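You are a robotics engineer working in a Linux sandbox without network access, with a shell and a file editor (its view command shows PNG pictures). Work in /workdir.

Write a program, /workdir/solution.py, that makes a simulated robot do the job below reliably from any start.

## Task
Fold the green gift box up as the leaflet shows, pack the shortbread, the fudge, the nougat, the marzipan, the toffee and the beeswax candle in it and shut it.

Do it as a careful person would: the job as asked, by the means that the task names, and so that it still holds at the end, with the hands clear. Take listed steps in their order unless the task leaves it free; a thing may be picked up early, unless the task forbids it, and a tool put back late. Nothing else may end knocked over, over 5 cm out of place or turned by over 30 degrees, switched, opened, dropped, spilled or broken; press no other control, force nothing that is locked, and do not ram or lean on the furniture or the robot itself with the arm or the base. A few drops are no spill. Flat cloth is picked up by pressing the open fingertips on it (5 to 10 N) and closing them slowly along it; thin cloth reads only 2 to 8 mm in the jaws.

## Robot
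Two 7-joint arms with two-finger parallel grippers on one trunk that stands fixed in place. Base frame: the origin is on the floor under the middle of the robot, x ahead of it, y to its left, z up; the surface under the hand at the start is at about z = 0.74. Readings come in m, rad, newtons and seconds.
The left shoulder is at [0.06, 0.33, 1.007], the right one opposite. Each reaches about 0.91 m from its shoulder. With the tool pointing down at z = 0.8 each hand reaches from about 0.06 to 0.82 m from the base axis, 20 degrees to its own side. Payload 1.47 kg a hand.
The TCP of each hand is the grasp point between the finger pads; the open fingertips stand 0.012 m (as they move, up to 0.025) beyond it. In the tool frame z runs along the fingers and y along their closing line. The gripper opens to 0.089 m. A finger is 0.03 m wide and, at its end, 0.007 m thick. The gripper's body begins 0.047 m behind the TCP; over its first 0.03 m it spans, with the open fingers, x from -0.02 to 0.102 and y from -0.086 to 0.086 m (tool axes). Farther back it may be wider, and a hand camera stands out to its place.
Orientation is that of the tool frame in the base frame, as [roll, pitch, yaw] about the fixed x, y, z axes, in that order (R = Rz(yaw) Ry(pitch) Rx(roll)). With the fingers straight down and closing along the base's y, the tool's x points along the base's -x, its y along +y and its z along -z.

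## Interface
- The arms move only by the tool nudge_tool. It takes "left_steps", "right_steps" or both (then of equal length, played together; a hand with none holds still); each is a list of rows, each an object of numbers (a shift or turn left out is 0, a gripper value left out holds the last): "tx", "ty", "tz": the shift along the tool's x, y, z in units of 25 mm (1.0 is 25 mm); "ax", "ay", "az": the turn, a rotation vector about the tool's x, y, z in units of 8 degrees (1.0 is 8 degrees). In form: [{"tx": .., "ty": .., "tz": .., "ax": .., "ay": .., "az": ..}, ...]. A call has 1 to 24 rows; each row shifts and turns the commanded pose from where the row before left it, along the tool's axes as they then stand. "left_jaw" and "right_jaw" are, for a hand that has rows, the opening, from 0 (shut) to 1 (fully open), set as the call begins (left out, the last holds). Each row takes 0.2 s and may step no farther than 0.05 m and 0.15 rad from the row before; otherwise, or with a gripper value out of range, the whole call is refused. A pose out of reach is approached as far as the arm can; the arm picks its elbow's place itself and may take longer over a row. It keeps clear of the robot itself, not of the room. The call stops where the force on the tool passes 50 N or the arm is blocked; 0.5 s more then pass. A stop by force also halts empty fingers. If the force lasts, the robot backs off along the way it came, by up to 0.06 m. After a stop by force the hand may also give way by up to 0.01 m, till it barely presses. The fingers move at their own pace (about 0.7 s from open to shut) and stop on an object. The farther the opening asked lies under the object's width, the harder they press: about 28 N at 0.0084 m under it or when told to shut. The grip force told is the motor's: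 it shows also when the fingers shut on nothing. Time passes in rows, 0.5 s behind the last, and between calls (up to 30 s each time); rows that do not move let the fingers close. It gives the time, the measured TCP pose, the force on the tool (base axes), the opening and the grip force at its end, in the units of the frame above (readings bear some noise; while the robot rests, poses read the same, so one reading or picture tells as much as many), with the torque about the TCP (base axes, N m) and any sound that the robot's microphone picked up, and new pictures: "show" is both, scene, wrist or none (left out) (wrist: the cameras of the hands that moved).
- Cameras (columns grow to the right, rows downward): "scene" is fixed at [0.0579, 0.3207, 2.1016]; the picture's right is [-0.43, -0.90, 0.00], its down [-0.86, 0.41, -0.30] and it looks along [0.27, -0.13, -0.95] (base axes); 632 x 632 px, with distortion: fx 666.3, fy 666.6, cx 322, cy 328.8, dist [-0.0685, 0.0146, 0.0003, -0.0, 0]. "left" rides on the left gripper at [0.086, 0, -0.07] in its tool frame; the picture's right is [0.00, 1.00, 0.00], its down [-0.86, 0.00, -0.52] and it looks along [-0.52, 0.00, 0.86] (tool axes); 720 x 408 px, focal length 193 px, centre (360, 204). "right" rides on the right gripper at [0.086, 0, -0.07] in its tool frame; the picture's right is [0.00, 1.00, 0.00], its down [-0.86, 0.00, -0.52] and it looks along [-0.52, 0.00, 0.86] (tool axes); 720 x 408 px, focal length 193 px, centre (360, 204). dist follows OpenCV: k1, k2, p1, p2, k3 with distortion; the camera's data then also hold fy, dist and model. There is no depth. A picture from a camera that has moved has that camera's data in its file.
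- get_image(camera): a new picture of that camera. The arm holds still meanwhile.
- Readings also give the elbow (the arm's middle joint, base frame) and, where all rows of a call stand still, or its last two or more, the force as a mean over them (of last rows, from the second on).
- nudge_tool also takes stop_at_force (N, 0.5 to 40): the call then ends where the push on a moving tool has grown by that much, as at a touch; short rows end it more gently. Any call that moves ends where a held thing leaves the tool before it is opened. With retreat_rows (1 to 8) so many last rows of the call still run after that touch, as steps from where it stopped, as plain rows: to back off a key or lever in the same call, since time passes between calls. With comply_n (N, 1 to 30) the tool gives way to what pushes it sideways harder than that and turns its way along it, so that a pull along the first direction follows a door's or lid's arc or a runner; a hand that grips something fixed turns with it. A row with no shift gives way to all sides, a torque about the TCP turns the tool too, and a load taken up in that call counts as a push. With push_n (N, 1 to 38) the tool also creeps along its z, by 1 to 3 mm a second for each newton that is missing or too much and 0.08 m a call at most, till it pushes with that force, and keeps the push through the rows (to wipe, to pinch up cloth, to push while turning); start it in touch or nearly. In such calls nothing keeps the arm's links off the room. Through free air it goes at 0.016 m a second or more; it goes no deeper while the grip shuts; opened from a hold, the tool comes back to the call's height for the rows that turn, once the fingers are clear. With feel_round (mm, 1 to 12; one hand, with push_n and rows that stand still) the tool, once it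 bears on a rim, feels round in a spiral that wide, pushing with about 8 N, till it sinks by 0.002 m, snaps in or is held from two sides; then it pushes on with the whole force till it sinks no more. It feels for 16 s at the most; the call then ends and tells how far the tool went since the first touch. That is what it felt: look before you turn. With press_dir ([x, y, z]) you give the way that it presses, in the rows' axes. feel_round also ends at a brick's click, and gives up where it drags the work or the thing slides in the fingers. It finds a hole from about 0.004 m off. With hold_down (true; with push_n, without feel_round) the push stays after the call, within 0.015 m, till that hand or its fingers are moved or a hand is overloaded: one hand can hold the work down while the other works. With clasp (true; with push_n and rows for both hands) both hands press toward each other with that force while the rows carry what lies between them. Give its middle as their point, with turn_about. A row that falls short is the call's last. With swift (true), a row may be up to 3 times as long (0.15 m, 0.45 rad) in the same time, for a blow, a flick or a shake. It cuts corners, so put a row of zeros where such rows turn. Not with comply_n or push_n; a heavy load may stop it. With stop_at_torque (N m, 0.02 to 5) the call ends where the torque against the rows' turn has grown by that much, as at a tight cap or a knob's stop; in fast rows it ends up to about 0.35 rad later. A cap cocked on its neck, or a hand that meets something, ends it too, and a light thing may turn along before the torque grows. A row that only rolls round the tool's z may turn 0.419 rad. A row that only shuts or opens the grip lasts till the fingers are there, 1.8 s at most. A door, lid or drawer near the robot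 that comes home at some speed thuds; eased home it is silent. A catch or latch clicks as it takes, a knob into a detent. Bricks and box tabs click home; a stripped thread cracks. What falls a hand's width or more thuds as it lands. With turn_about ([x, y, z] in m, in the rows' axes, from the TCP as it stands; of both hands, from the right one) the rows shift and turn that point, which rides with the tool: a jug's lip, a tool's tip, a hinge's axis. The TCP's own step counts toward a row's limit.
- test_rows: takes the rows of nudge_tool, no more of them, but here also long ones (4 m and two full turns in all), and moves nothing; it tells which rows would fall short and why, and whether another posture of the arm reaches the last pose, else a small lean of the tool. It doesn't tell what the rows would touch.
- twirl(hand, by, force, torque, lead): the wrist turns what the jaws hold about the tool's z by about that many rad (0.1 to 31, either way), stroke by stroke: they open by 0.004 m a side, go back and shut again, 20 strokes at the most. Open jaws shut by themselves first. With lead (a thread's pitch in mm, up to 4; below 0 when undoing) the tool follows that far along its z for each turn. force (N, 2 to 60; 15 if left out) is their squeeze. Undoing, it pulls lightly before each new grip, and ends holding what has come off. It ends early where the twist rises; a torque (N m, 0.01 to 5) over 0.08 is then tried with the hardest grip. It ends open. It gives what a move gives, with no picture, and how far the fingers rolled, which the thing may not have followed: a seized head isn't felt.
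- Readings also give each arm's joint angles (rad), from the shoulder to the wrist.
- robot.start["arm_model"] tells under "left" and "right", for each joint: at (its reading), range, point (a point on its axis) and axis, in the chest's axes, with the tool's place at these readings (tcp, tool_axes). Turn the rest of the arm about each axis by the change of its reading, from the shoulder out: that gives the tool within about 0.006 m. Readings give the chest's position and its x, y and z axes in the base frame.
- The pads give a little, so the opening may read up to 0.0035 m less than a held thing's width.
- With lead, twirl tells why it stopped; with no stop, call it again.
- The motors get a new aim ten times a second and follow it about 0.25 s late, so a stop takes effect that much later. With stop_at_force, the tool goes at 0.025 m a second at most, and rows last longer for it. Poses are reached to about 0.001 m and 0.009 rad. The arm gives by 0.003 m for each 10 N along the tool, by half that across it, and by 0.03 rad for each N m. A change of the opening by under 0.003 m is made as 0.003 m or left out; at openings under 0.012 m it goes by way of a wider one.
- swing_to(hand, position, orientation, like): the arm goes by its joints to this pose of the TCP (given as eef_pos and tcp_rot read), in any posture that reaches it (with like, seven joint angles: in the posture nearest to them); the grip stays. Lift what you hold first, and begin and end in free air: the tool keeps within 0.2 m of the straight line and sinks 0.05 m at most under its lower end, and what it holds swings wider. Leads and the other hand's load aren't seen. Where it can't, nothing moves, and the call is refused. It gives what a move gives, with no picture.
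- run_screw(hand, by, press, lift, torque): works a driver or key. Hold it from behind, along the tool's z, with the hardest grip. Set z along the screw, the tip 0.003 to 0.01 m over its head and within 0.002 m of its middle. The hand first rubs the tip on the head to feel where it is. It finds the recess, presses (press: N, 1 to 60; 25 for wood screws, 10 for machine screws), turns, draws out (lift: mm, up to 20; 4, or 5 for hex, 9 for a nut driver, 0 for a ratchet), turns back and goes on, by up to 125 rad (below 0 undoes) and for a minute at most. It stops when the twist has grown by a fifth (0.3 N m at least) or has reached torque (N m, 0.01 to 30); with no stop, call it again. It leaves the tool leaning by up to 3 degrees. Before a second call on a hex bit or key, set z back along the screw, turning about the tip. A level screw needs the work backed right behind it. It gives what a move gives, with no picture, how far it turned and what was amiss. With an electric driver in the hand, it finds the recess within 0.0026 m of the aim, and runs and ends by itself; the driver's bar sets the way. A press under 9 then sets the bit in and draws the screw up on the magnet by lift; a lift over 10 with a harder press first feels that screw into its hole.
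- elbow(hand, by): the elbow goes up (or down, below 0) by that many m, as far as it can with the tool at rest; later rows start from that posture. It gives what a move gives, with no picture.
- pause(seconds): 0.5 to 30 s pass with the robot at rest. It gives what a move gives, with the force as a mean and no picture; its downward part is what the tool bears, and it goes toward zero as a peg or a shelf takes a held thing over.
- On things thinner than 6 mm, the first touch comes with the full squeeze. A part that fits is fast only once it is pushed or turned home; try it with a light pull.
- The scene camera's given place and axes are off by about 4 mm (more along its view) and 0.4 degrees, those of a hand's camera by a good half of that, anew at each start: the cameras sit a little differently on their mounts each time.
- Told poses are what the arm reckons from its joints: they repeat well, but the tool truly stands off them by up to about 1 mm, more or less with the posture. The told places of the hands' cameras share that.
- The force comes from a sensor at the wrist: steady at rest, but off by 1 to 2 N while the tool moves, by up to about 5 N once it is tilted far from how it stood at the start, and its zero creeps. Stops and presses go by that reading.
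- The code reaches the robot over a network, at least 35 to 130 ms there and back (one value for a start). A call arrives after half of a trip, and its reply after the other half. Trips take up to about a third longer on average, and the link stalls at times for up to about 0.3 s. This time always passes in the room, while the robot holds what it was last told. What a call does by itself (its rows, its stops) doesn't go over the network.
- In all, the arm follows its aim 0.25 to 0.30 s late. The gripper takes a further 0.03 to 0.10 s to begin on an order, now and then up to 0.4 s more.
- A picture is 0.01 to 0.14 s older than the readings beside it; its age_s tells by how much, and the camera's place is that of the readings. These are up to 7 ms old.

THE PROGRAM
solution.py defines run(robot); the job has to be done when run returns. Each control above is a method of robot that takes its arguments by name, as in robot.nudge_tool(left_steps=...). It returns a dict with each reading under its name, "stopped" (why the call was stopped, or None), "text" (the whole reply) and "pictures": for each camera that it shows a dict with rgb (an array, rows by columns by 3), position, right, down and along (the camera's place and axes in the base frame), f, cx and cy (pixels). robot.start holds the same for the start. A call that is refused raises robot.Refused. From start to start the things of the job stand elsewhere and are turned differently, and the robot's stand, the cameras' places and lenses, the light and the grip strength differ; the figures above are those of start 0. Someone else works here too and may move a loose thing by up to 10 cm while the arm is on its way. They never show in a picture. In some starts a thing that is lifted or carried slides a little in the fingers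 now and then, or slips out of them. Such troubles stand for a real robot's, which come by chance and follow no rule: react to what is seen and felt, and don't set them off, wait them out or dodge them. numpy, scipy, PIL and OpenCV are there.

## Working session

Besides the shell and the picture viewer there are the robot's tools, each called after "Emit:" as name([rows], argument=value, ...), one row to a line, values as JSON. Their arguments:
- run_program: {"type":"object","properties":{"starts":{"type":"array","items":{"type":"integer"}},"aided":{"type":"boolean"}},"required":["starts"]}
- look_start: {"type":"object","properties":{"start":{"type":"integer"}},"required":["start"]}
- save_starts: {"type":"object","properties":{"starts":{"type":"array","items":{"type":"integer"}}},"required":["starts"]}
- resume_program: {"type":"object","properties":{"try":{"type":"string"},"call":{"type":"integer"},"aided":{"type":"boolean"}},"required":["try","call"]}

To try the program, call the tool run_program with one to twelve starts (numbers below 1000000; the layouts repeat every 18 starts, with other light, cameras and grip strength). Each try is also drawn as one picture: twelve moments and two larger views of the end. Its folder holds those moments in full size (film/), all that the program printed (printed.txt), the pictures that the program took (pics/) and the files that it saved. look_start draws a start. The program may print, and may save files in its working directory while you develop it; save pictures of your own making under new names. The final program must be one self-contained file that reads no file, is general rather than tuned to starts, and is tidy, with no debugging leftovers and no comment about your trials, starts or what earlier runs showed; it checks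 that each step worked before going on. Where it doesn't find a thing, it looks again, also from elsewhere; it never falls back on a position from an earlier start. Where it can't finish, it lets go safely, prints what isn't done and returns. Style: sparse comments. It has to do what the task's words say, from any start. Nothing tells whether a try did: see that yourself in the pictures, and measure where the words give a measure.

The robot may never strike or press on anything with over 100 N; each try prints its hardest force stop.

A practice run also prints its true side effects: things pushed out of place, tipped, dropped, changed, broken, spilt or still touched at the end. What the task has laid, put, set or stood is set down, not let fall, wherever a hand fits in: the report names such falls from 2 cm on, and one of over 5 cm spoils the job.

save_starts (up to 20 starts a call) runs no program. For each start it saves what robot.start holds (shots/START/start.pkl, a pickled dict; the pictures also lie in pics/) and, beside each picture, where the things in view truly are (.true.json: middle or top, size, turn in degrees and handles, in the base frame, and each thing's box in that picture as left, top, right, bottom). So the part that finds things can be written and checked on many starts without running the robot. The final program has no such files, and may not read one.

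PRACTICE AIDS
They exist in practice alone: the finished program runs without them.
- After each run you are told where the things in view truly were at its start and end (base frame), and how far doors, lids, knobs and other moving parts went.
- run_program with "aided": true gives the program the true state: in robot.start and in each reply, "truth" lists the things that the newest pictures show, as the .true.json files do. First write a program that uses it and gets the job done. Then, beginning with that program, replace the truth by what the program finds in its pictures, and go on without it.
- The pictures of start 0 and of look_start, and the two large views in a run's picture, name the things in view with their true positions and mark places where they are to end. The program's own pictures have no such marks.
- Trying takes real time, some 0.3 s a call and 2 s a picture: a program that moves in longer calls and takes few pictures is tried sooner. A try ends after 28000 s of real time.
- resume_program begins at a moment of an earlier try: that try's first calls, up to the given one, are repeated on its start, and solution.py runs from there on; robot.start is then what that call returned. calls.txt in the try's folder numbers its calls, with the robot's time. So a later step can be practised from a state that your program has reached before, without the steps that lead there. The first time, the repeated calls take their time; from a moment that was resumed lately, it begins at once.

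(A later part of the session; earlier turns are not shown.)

View /workdir/pics/m.png

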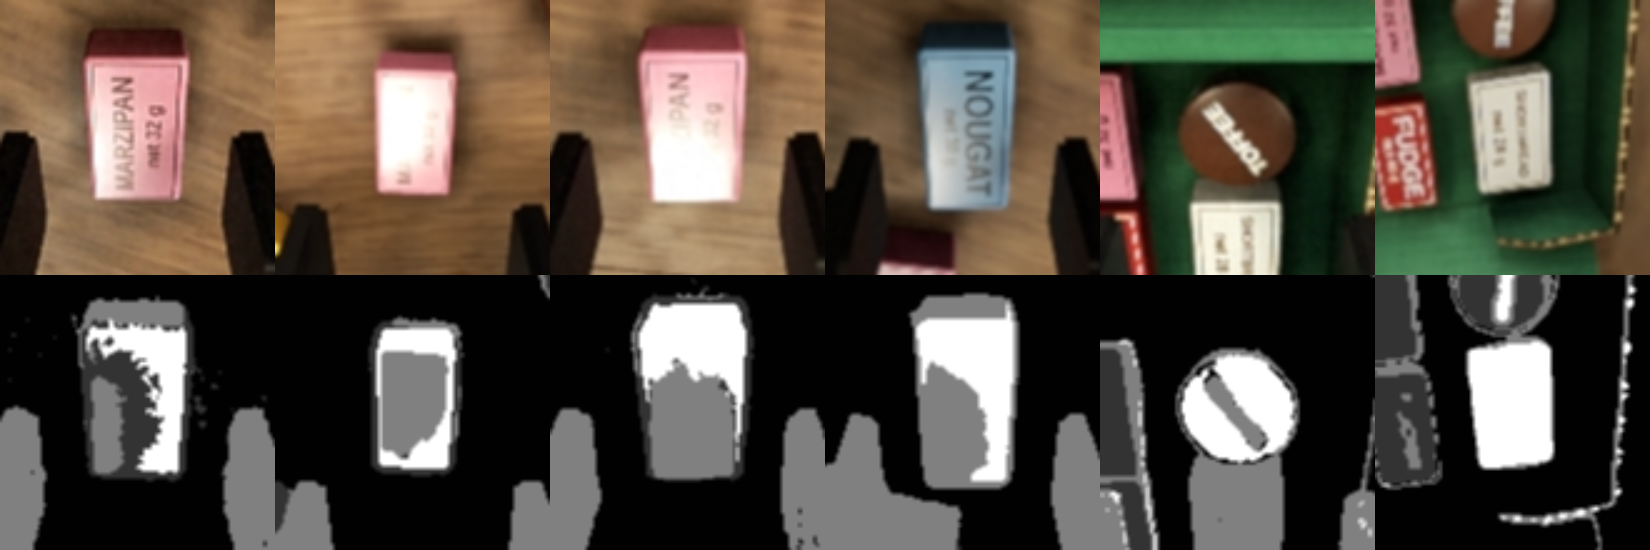

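```bash
cd /workdir && for f in runs/03[89]_start*/log.txt; do grep -H -A2 ' set 0' $f | grep -e ' set ' -e ' spot ' | sed 's/beeswax //; s/runs.//; s/.log.txt//; s/ t=[0-9.]*//; s/tilt.*//' | paste - - | sed 's/\t.*spot//' ; done | awk '{$1=$1};1' | cut -c1-150
```

```text
038_start13:#283 set 0.036 r p=[-51.4 30. 10.2] F=[-0.3 0.1 1.8] shortbread 0.90 local [-51.9 30.2 3. ] 100.0 err [-0.7 1. ] 0
038_start13:#298 set 0.0293 r p=[ 2.8 34.1 10.5] F=[-0.8 -0.7 2.5] fudge 0.87 local [ 2.5 33.9 3. ] 100.0 err [-0.1 1. ] 0
038_start13:#314 set 0.0253 r p=[51.1 29.2 10.8] F=[0.1 0.1 0.1] nougat 0.90 local [51.3 28.9 3. ] 100.0 err [ 0.4 -0.2] 1
038_start13:#330 set 0.028 r p=[ 2.2 -29.8 9.6] F=[-0.2 -0.5 0.1] marzipan 0.76 local [ 2. -26.2 3. ] 102.0 err [-1.2 4.4] 2
038_start13:#345 set 0.0428 r p=[-51.5 -30.5 8.5] F=[0.4 0.4 0.6] toffee 0.71 local [-52.2 -28.7 3. ] 0 err [-1.6 2.2] 85
038_start13:#360 set 0.0372 r p=[ 54.4 -30.9 8.4] F=[-0.1 0.1 0.2] candle 0.68 local [ 55.4 -30.2 3. ] 0 err [0.5 1.3] -69
038_start3:#286 set 0.0358 r p=[-51.7 30.9 9.8] F=[-0. -0.1 0.2] shortbread 0.90 local [-52.4 29.8 3. ] 96.0 err [-1.2 0.2] 0
038_start3:#301 set 0.0291 r p=[ 2. 34.1 9.7] F=[ 0.4 -0. 0.1] fudge 0.86 local [ 1.3 33.5 3. ] 96.0 err [-0.5 0. ] 0
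038_start3:#317 set 0.0256 r p=[51.8 30.1 10.5] F=[0.1 0.4 0.6] nougat 0.88 local [50.9 29.1 3. ] 96.0 err [-1.7 0.1] 0
038_start3:#332 set 0.0282 r p=[ 2.2 -30.6 10.9] F=[0.1 0.3 0.4] marzipan 0.77 local [ 2. -25.3 3. ] 98.0 err [-0.9 5.1] 2
038_start3:#347 set 0.0422 r p=[-51.5 -31.5 9.2] F=[-0.2 0.1 0.3] toffee 0.71 local [-52.7 -28.8 3. ] 0 err [-2. 1.4] -89
038_start3:#362 set 0.0371 r p=[ 54.2 -31.4 9.7] F=[0.1 0.2 0.2] candle 0.38 local [ 52.5 -28.5 3. ] 0 err [-1.7 1.2] 73
038_start3-#365 spot candle 0.38 local [ 49.6 -18.1 3. ] 0 err [-5.7 11.2] 73
039_start10:#312 set 0.0359 r p=[-52.5 30.1 10.5] F=[ 0.1 -0.3 0.6] shortbread 0.89 local [-53.1 29.2 3. ] 98.0 err [-0. 0.8] -1
039_start10:#332 set 0.0296 r p=[ 2.4 32.9 10.1] F=[ 0.1 0.2 -0.3] fudge 0.85 local [ 1.6 33.7 3. ] 98.0 err [-1. 0.4] 0
039_start10:#347 set 0.0256 r p=[52.7 30.1 9.9] F=[ 0.2 -0.2 0.3] nougat 0.85 local [51.1 30.9 3. ] 98.0 err [-1.6 1.1] 0
039_start10:#362 set 0.0279 r p=[ 2.4 -29.6 9.8] F=[0.3 0.1 0.7] marzipan 0.78 local [ 1.9 -24.1 3. ] 98.0 err [-1.4 5.7] 0
039_start10:#387 set 0.0424 r p=[-51.6 -31.2 7.5] F=[-0.1 -0.1 0.2] toffee 0.66 local [-52.2 -28. 3. ] 0 err [-0.7 2. ] -90
039_start10:#403 set 0.0376 r p=[ 54.9 -31.4 12.7] F=[-0.1 -0.2 -0.4] candle 0.78 local [ 54.2 -30.6 3. ] 0 err [-0.3 0.2] -83
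039_start11:#344 set 0.036 r p=[-51.8 30.3 11.5] F=[-0.4 -0.8 2.1] shortbread 0.89 local [-51.6 29.3 3. ] 98.0 err [-0.2 -0.4] 0
039_start11:#359 set 0.0291 r p=[ 2.6 33. 10.6] F=[ 0.2 -0.1 0.3] fudge 0.85 local [ 2.8 35.6 3. ] 96.0 err [-0.5 1. ] -1
039_start11:#374 set 0.0253 r p=[52.7 29.7 10. ] F=[-0.1 0.1 0.5] nougat 0.86 local [52.4 31.4 3. ] 98.0 err [0. 0.8] 1
039_start11:#389 set 0.028 r p=[ 2.2 -29.9 11.5] F=[-1.3 -1.6 3.4] marzipan 0.81 local [ 2.3 -26.7 3. ] 98.0 err [-1.1 2.5] 1
039_start15:#286 set 0.036 r p=[-51.9 30. 9.8] F=[-0.5 0.2 0.5] shortbread 0.91 local [-52.3 28.9 3. ] 94.0 err [-2.1 -0.2] 0
039_start15:#302 set 0.0291 r p=[ 2.1 33.2 10.8] F=[-0.3 0. 0.1] fudge 0.86 local [ 1.6 32.8 3. ] 94.0 err [-1.1 -0.8] 0
039_start15:#318 set 0.0252 r p=[51.9 30. 10.5] F=[-0.2 -0.2 0. ] nougat 0.89 local [51.1 29.3 3. ] 94.0 err [-1.6 -0.5] 1
039_start15:#357 set 0.0281 r p=[ 1.9 -29.6 11.5] F=[-0.5 -0.4 2.1] marzipan 0.81 local [ 1.3 -25.6 3. ] 92.0 err [-1.9 2.3] -1
039_start15:#372 set 0.0423 r p=[-52.1 -30.4 9.5] F=[-0.5 -0.7 1.3] toffee 0.69 local [-52.4 -28.4 3. ] 0 err [-1.8 0.7] 79
039_start15:#389 set 0.0376 r p=[ 53.6 -30.7 9.8] F=[-0.5 -0.2 1.5] candle 0.80 local [ 53.9 -30.6 3. ] 0 err [-0.4 0.4] -36
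039_start16:#310 set 0.036 r p=[-50.9 30.7 9.6] F=[0. 0.1 1.4] shortbread 0.90 local [-51.9 31.6 3. ] 96.0 err [0.4 0.3] 0
039_start16:#327 set 0.0295 r p=[ 2.9 33.3 10.6] F=[-0.5 -0.7 2.7] fudge 0.86 local [ 2.5 34. 3. ] 96.0 err [ 0.9 -0.6] 0
039_start16:#343 set 0.0256 r p=[52.2 30.3 10.3] F=[0.2 0.3 0.1] nougat 0.88 local [51.8 29.7 3. ] 96.0 err [ 0.5 -1.2] 0
039_start16:#358 set 0.0281 r p=[ 2.4 -29.4 13.5] F=[-0.2 -0.1 0.3] marzipan 0.80 local [ 2. -27. 3.] 96.0 err [0.7 0.9] 0
039_start16:#375 set 0.0428 r p=[-51. -31.3 9.8] F=[-0.1 0. 0.9] toffee 0.59 local [-52.1 -28.1 3. ] 0 err [-0.6 2.3] 48
039_start16:#390 set 0.0376 r p=[ 53.9 -31. 10.3] F=[-0.1 -0.2 -0.1] candle 0.74 local [ 53.4 -30.5 3. ] 0 err [0.2 0.4] 48
039_start17:#312 set 0.0359 r p=[-52.4 29.8 9.4] F=[0. 0. 0.] shortbread 0.92 local [-53.1 29.2 3. ] 96.0 err [-0.2 -0.3] 0
039_start17:#333 set 0.0296 r p=[ 2.5 33.2 14.3] F=[ 0.4 -0.1 0.9] fudge 0.85 local [ 2.2 34.3 3. ] 96.0 err [0.2 0.1] 0
039_start17:#349 set 0.057 r p=[52.4 29.9 7.2] F=[ 0.1 0.1 -0.1] nougat 0.70 local [53. 29.5 3. ] 96.0 err [ 1.1 -0.1] 1
039_start17:#369 set 0.0281 r p=[ 2.6 -30. 10.9] F=[ 0.1 -0. 0. ] marzipan 0.81 local [ 2.4 -25.9 3. ] 94.0 err [-0.2 4.1] -1
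039_start17:#384 set 0.0429 r p=[-52. -30. 9.5] F=[-0.4 0. 0.3] toffee 0.71 local [-51.5 -28.1 3. ] 0 err [0.2 1.7] 14
039_start17:#399 set 0.0374 r p=[ 53.4 -30.5 9.6] F=[ 0.2 -0.3 -0.1] candle 0.78 local [ 53.7 -30.3 3. ] 0 err [0.5 0.9] 35
039_start2:#301 set 0.036 r p=[-52.4 30.5 11.1] F=[-0.1 -0.2 -0.1] shortbread 0.92 local [-52.8 31.3 3. ] 100.0 err [-0.3 -0.6] 0
039_start2:#316 set 0.0297 r p=[ 2.3 33.2 11.7] F=[-0.2 -0.3 0.2] fudge 0.86 local [ 1.8 32.9 3. ] 100.0 err [-0.6 -1.3] 0
039_start2:#332 set 0.0257 r p=[52. 30.1 10. ] F=[-0.2 -0.3 -0.1] nougat 0.85 local [52.2 30.2 3. ] 100.0 err [ 0.3 -0.3] 0
039_start2:#349 set 0.0281 r p=[ 1.4 -29.4 9.6] F=[ 0.1 -0.3 -0.3] marzipan 0.80 local [ 1.2 -25.5 3. ] 100.0 err [-0.4 1.5] 0
039_start2:#365 set 0.0422 r p=[-51.8 -31. 8.6] F=[ 0. 0. -0.4] toffee 0.66 local [-51.4 -29. 3. ] 0 err [0.2 1.9] -35
039_start2:#380 set 0.0373 r p=[ 54.3 -30.7 9.6] F=[0.2 0.1 0.8] candle 0.76 local [ 54.9 -29.4 3. ] 0 err [0.3 1.3] -22
039_start6:#320 set 0.0361 r p=[-51.7 30.3 10.3] F=[-0. -0.2 0.2] shortbread 0.93 local [-51.9 30.1 3. ] 100.0 err [0.3 0.6] 0
039_start6:#335 set 0.0291 r p=[ 2.1 33.2 10.5] F=[0.4 0. 1.6] fudge 0.86 local [ 1.8 34.5 3. ] 100.0 err [-0.3 1.1] 0
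039_start6:#350 set 0.0255 r p=[52.2 30.3 11.1] F=[-0.2 0.1 0.2] nougat 0.91 local [51.8 30.9 3. ] 100.0 err [-1. 0.7] 0
039_start6:#365 set 0.028 r p=[ 2.6 -30.5 10.3] F=[0. 0.2 0.3] marzipan 0.79 local [ 2.8 -25.5 3. ] 102.0 err [-0.1 3.8] 2
039_start6:#380 set 0.0428 r p=[-51.6 -31. 8.8] F=[-0.6 -0.2 1.3] toffee 0.69 local [-51.3 -27.4 3. ] 0 err [-0. 2.4] 28
039_start6:#395 set 0.0372 r p=[ 54.1 -31.9 8.6] F=[ 0.1 -0.2 -0.6] candle 0.83 local [ 54.1 -30.5 3. ] 0 err [0.3 0.8] 56
039_start9:#351 set 0.0359 r p=[-52. 29.2 10.3] F=[0.4 0.3 1.4] shortbread 0.90 local [-52. 27.5 3. ] 96.0 err [ 0. -0.6] 0
039_start9:#366 set 0.0291 r p=[ 1.9 32.7 10.4] F=[ 0.3 -0.2 0.8] fudge 0.84 local [ 1.9 32. 3. ] 96.0 err [ 0.2 -0.5] 0
039_start9:#382 set 0.0252 r p=[52. 29.5 10.7] F=[ 0.1 -0. 0.1] nougat 0.85 local [52.6 30.3 3. ] 96.0 err [0.2 0.8] 0
```

```bash
cd /workdir && cat dev/fake.py; grep -h -A12 'STEP shutting' runs/039_start{2,6}/log.txt | cut -c1-220; grep -h "see ('back wall', 'lid'" runs/03[89]_start*/log.txt | cut -c1-200
```

```text
import sys,os,re; sys.path.insert(0,'/workdir/dev')
import numpy as np, kin3 as K, vis
from scipy.spatial.transform import Rotation as Rot
class Fake:
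    dry=True
    class Refused(Exception): pass
    def __init__(s,i):
        st=vis.start(i); s.arm={h:K.Arm(st,h) for h in('left','right')}
        s.q={h:np.array(st[h+'_joint angles']) for h in s.arm}; s.w={h:0.0888 for h in s.arm}
        s.cmd={h:(np.array(st[h+'_eef_pos']),Rot.from_euler('xyz',st[h+'_tcp_rot']).as_matrix()) for h in s.arm}
        s.T=vis.truth(i); s.start=st; s.t=0; s.push={}; s.gap=1; s.bad=[]; s.n=0; s.pics=0; s.trail=[]
    def reply(s):
        o=dict(clock=round(s.t,1),stopped=None,text='clock click',pictures={}); s.n+=1; s.trail.append(np.r_[s.q['right'],s.cmd['right'][0]])
        for h in s.arm:
            p,M=s.cmd[h]; w=s.w[h]
            o.update({h+'_eef_pos':p,h+'_tcp_rot':Rot.from_matrix(M).as_euler('xyz'),h+'_joint angles':s.q[h],h+'_gripper_width':w,h+'_ft_force':np.zeros(3)+s.push.get(h,0),h+'_torque':np.zeros(3),h+'_finger_force':20})
        return o
    def nudge_tool(s,**a):
        H=[h for h in s.arm if h+'_steps' in a]; n=len(a[H[0]+'_steps']); assert 1<=n<=24
        for h in H:
            if h+'_jaw' in a: s.w[h]=a[h+'_jaw']*0.0888
        s.push={H[0]:-s.cmd[H[0]][1]@np.array(a['press_dir'])*a['push_n']} if 'press_dir' in a else {}
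        for k in range(n):
            for h in H:
                r=a[h+'_steps'][k]; p,M=s.cmd[h]; t=np.array([r[x] for x in('tx','ty','tz')])*0.025; v=np.radians([8*r[x] for x in('ax','ay','az')])
                assert np.linalg.norm(t)<=0.0501 and (np.linalg.norm(v)<=0.1501 or np.linalg.norm(v[:2])<1e-6 and abs(v[2])<0.419)
                s.cmd[h]=(p+M@t,M@K.rotvec(v)); q=s.arm[h].ik(s.cmd[h],s.q[h])
                if q is None or s.arm[h].slack(q)<-0.02: s.bad.append(s.step()+':'+h[0]+'reach')
                if q is not None: s.q[h]=q
            g=K.segment_gaps(*[s.arm[h].capsules(s.q[h],s.w[h]) for h in s.arm]).min(); s.gap=min(s.gap,g)
            if g<0.004: s.bad.append(s.step()+':gap')
        s.t+=0.2*n+0.7; return s.reply()
    def step(s):
        m=re.findall(r'STEP (.*?) \(',open('log.txt').read()); return ''.join(w[0] for w in m[-1].split())+str(len(m)) if m else 'survey'
    def swing_to(s,hand,position,orientation,like):
        s.cmd[hand]=(np.array(position),Rot.from_euler('xyz',orientation).as_matrix()); s.q[hand]=np.array(like); s.t+=5; return s.reply()
    def pause(s,seconds): s.t+=seconds; return s.reply()
    def get_image(s,camera): s.pics+=1; return dict(pictures={camera:s.start['pictures'][camera]})
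def load(f):
    G={}; exec(compile(open('/workdir/solution.py').read(),'/workdir/solution.py','exec'),G)
    B=G['Bench']
    def hold(j,h,spot,M,force):
        j.g.move({h:[j.stance(spot,M)[1]]}); j.held=h,spot,M; f.t+=3
    def ft(j,names,views):
        for n in names: j.things[n]=G['Sighting'](1,np.r_[f.T[n]['centre'][:2],.74],f.T[n]['yaw']*(f.T[n]['size'][0]>.05))
    def see(j,*a): f.pics+=2
    G["Eyes"].track=lambda e,s,*a:s
    B.hold=hold; B.find_things=ft; B.see=see; G['Job'].spot=lambda j,*a:True; G['Eyes'].fits=lambda *a:True
    return G
def one(i):
    d=f'/tmp/dry/{i}'; os.makedirs(d,exist_ok=True); os.chdir(d)
    f=Fake(i); G=load(f); import time; t=time.process_time()
    G['print']=lambda *a:None; G['run'](f)
    log=open('log.txt').read(); out=''
    for l in log.split('\n'):
        if l.startswith('STEP'): out+='|'
        m=re.match(r'arrange (\w+) score (\S+) cost (\S+) \S+ moves (\d)',l)
        if m: out+=m[1][0].upper()+('' if float(m[2])>=.7 else m[2][1:])+('' if float(m[3])<.15 else '/'+m[3].lstrip('0'))
        if l.startswith('berth'): v=[float(x) for x in re.findall(r'-?\d+\.\d*',l)]; out+=f'({v[0]+v[3]:.2f},{v[1]+v[4]:.2f},{v[2]+v[5]:.0f})'.replace('0.','.')
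        if l.startswith('FAILED'): out+=' '+l
    return f"{i} t={f.t:.0f} n={f.n}+{f.pics} cpu={time.process_time()-t:.0f} gap={f.gap:.3f} {out} {sorted(set(f.bad))}"
if __name__=='__main__':
    from multiprocessing import Pool
    with Pool(2) as p:
        for r in p.imap(one,[int(x) for x in sys.argv[1:]] or range(18)): print(r,flush=True)
STEP shutting the lid ()
arrange left score 1.00 cost 0.00 0.15 moves 2 hold (0, -0.0991, 0.039) -90.0 [30. -0.  0.]
#389 see () t=594.2 agree=[162.  15.] d=[-0.4 -0.8 -0.1] err [ 0.7 -1.4  0.2] base=0 fw=89 wt=87 iw=92 bw=38? tuck=53(-13) ns=89(+3) nfe=90 nbe=84? nwg=98? fs=89 ffe=90 fbe=85? fwg=98?
#391 hold t=596.9 r p=[ -1.1 -98.6  36.4] F=[-0.1  0.   7. ]  
#392 hold t=597.8 r p=[ -1.  -98.6  36.3] F=[ 0.1 -0.4 10.6]  
#396 pushed t=606.6 l p=[-0.6 43.6 67. ] F=[0.1 0.6 1.7]  bw=90 ffe=90 fw=89 iw=92 lid=55 nfe=90 tuck=53 wt=87
#398 cradle t=608.1 l p=[-0.2 36.8 53.4] F=[-0.6  0.   1.7]  bw=90 ffe=90 fw=89 iw=92 lid=65 nfe=90 tuck=53 wt=87
#400 outside t=610.8 r p=[   0.5 -120.6   82.9] F=[-0.2  0.2  0.2]  bw=90 fbe=90 fw=89 iw=92 lid=65 nbe=90 tuck=53 wt=87
#402 tucked t=614.1 r p=[ -0.  -78.8  53.2] F=[ 1.2 -3.3 -0.2]  bw=89 ffe=90 fw=89 iw=92 lid=66 nfe=90 tuck=93 wt=87
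#404 down t=615.8 l p=[ 0.5 37.6 38.2] F=[-0.6  2.5  4.3]  bw=87 fbe=89 fw=89 iw=92 lid=79 nbe=89 tuck=97 wt=87
#406 home t=619.9 r p=[ -0.2 -58.4  52.4] F=[-4.6 -2.2 12.4]  bw=87 fbe=89 fw=90 iw=92 lid=92 nbe=89 tuck=88 wt=87
#411 see ('back wall', 'lid', 'tuck') t=626.9 agree=[207.   7.] d=[0.4 1.2 0.3] err [0.  0.8 0.5] base=0 fw=89 wt=87 iw=92 bw=87 lid=92 tuck=87 ns=92? nfe=90? nbe=89 nwg=99? fs=92? ffe=90? fbe=89 fwg=97?
arrange left score 1.00 cost 0.00 0 moves 1 60.0
--
STEP shutting the lid ()
arrange left score 1.00 cost 0.00 0.15 moves 2 hold (0, -0.0991, 0.039) -90.0 [30. -0.  0.]
#404 see () t=592.4 agree=[156.  15.] d=[-0.6 -1.2 -0.4] err [ 0.9 -1.4  0.3] base=0 fw=89(-3) wt=86 iw=93 bw=40? tuck=53(-18) ns=89 nfe=90 nbe=82? nwg=99? fs=89 ffe=90 fbe=84? fwg=97?
#406 hold t=595.0 r p=[ -1.1 -99.8  36.3] F=[-1.4 -0.5  8.1]  
#410 pushed t=603.7 l p=[-0.1 43.8 67.2] F=[-0.   0.9  1.9]  bw=90 ffe=90 fw=89 iw=93 lid=54 nfe=90 tuck=53 wt=86
#412 cradle t=605.2 l p=[ 0.2 36.5 54.5] F=[-0.4 -0.1  2.1]  bw=90 ffe=90 fw=89 iw=93 lid=64 nfe=90 tuck=53 wt=86
#414 outside t=608.0 r p=[   1.  -121.    82.6] F=[-0.4  0.1 -0.2]  bw=90 fbe=90 fw=89 iw=93 lid=64 nbe=90 tuck=53 wt=86
#416 tucked t=611.2 r p=[  0.2 -79.9  52.1] F=[ 1.  -3.1  0.2]  bw=88 ffe=90 fw=89 iw=93 lid=66 nfe=90 tuck=89 wt=86
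#418 down t=612.9 l p=[ 0.7 37.7 38.9] F=[0.2 2.2 4.2]  bw=86 fbe=89 fw=89 iw=93 lid=79 nbe=89 tuck=95 wt=86
#420 home t=616.9 r p=[  1.  -59.2  52.8] F=[-3.8 -2.1 12.4]  bw=87 fbe=89 fw=90 iw=93 lid=92 nbe=89 tuck=88 wt=86
#425 see ('back wall', 'lid', 'tuck') t=623.9 agree=[178.  19.] d=[-0.1  1.5 -0.1] err [-0.2  1.1 -0.8] base=0 fw=89 wt=86(+3) iw=93 bw=87 lid=92 tuck=87(-53) ns=91? nfe=90? nbe=89 nwg=98? fs=91? ffe=90? fbe=89 fwg=96?
arrange left score 1.00 cost 0.00 0 moves 1 60.0
arrange right score 1.00 cost 0.00 0 moves 1 -50.0
#434 see ('back wall', 'lid', 'tuck') t=671.3 agree=[206.   8.] d=[0.5 0.7 0.1] err [0.6 0.4 0.3] base=-0 fw=89 wt=88 iw=91 bw=87 lid=92 tuck=87 ns=92? nfe=90? nbe=89 nwg=98? fs=90? ffe=90? fbe=89 fwg
#421 see ('back wall', 'lid', 'tuck') t=672.6 agree=[204.   7.] d=[1.  0.7 0. ] err [ 0.   0.5 -0.5] base=0 fw=89(-3) wt=88 iw=91 bw=87 lid=92 tuck=87 ns=91? nfe=90? nbe=89 nwg=97? fs=91? ffe=90? fbe=
#420 see ('back wall', 'lid', 'tuck') t=668.2 agree=[202.   6.] d=[0.2 0.9 0.2] err [0.7 0.1 0.5] fw=89 wt=87 iw=93 bw=87 lid=92 tuck=87 ns=91? nfe=90? nbe=89 nwg=99? fs=90? ffe=90? fbe=89 fwg=95?
#430 see ('back wall', 'lid', 'tuck') t=642.5 agree=[205.   6.] d=[0.  1.  0.1] err [-0.   0.9 -0.3] base=0 fw=89(-3) wt=89 iw=90(+3) bw=87 lid=92 tuck=87 ns=91? nfe=90? nbe=89 nwg=97? fs=90? ffe=86? 
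#411 see ('back wall', 'lid', 'tuck') t=626.9 agree=[207.   7.] d=[0.4 1.2 0.3] err [0.  0.8 0.5] base=0 fw=89 wt=87 iw=92 bw=87 lid=92 tuck=87 ns=92? nfe=90? nbe=89 nwg=99? fs=92? ffe=90? fbe=89 fwg=
#425 see ('back wall', 'lid', 'tuck') t=623.9 agree=[178.  19.] d=[-0.1  1.5 -0.1] err [-0.2  1.1 -0.8] base=0 fw=89 wt=86(+3) iw=93 bw=87 lid=92 tuck=87(-53) ns=91? nfe=90? nbe=89 nwg=98? fs=91? ffe=
```

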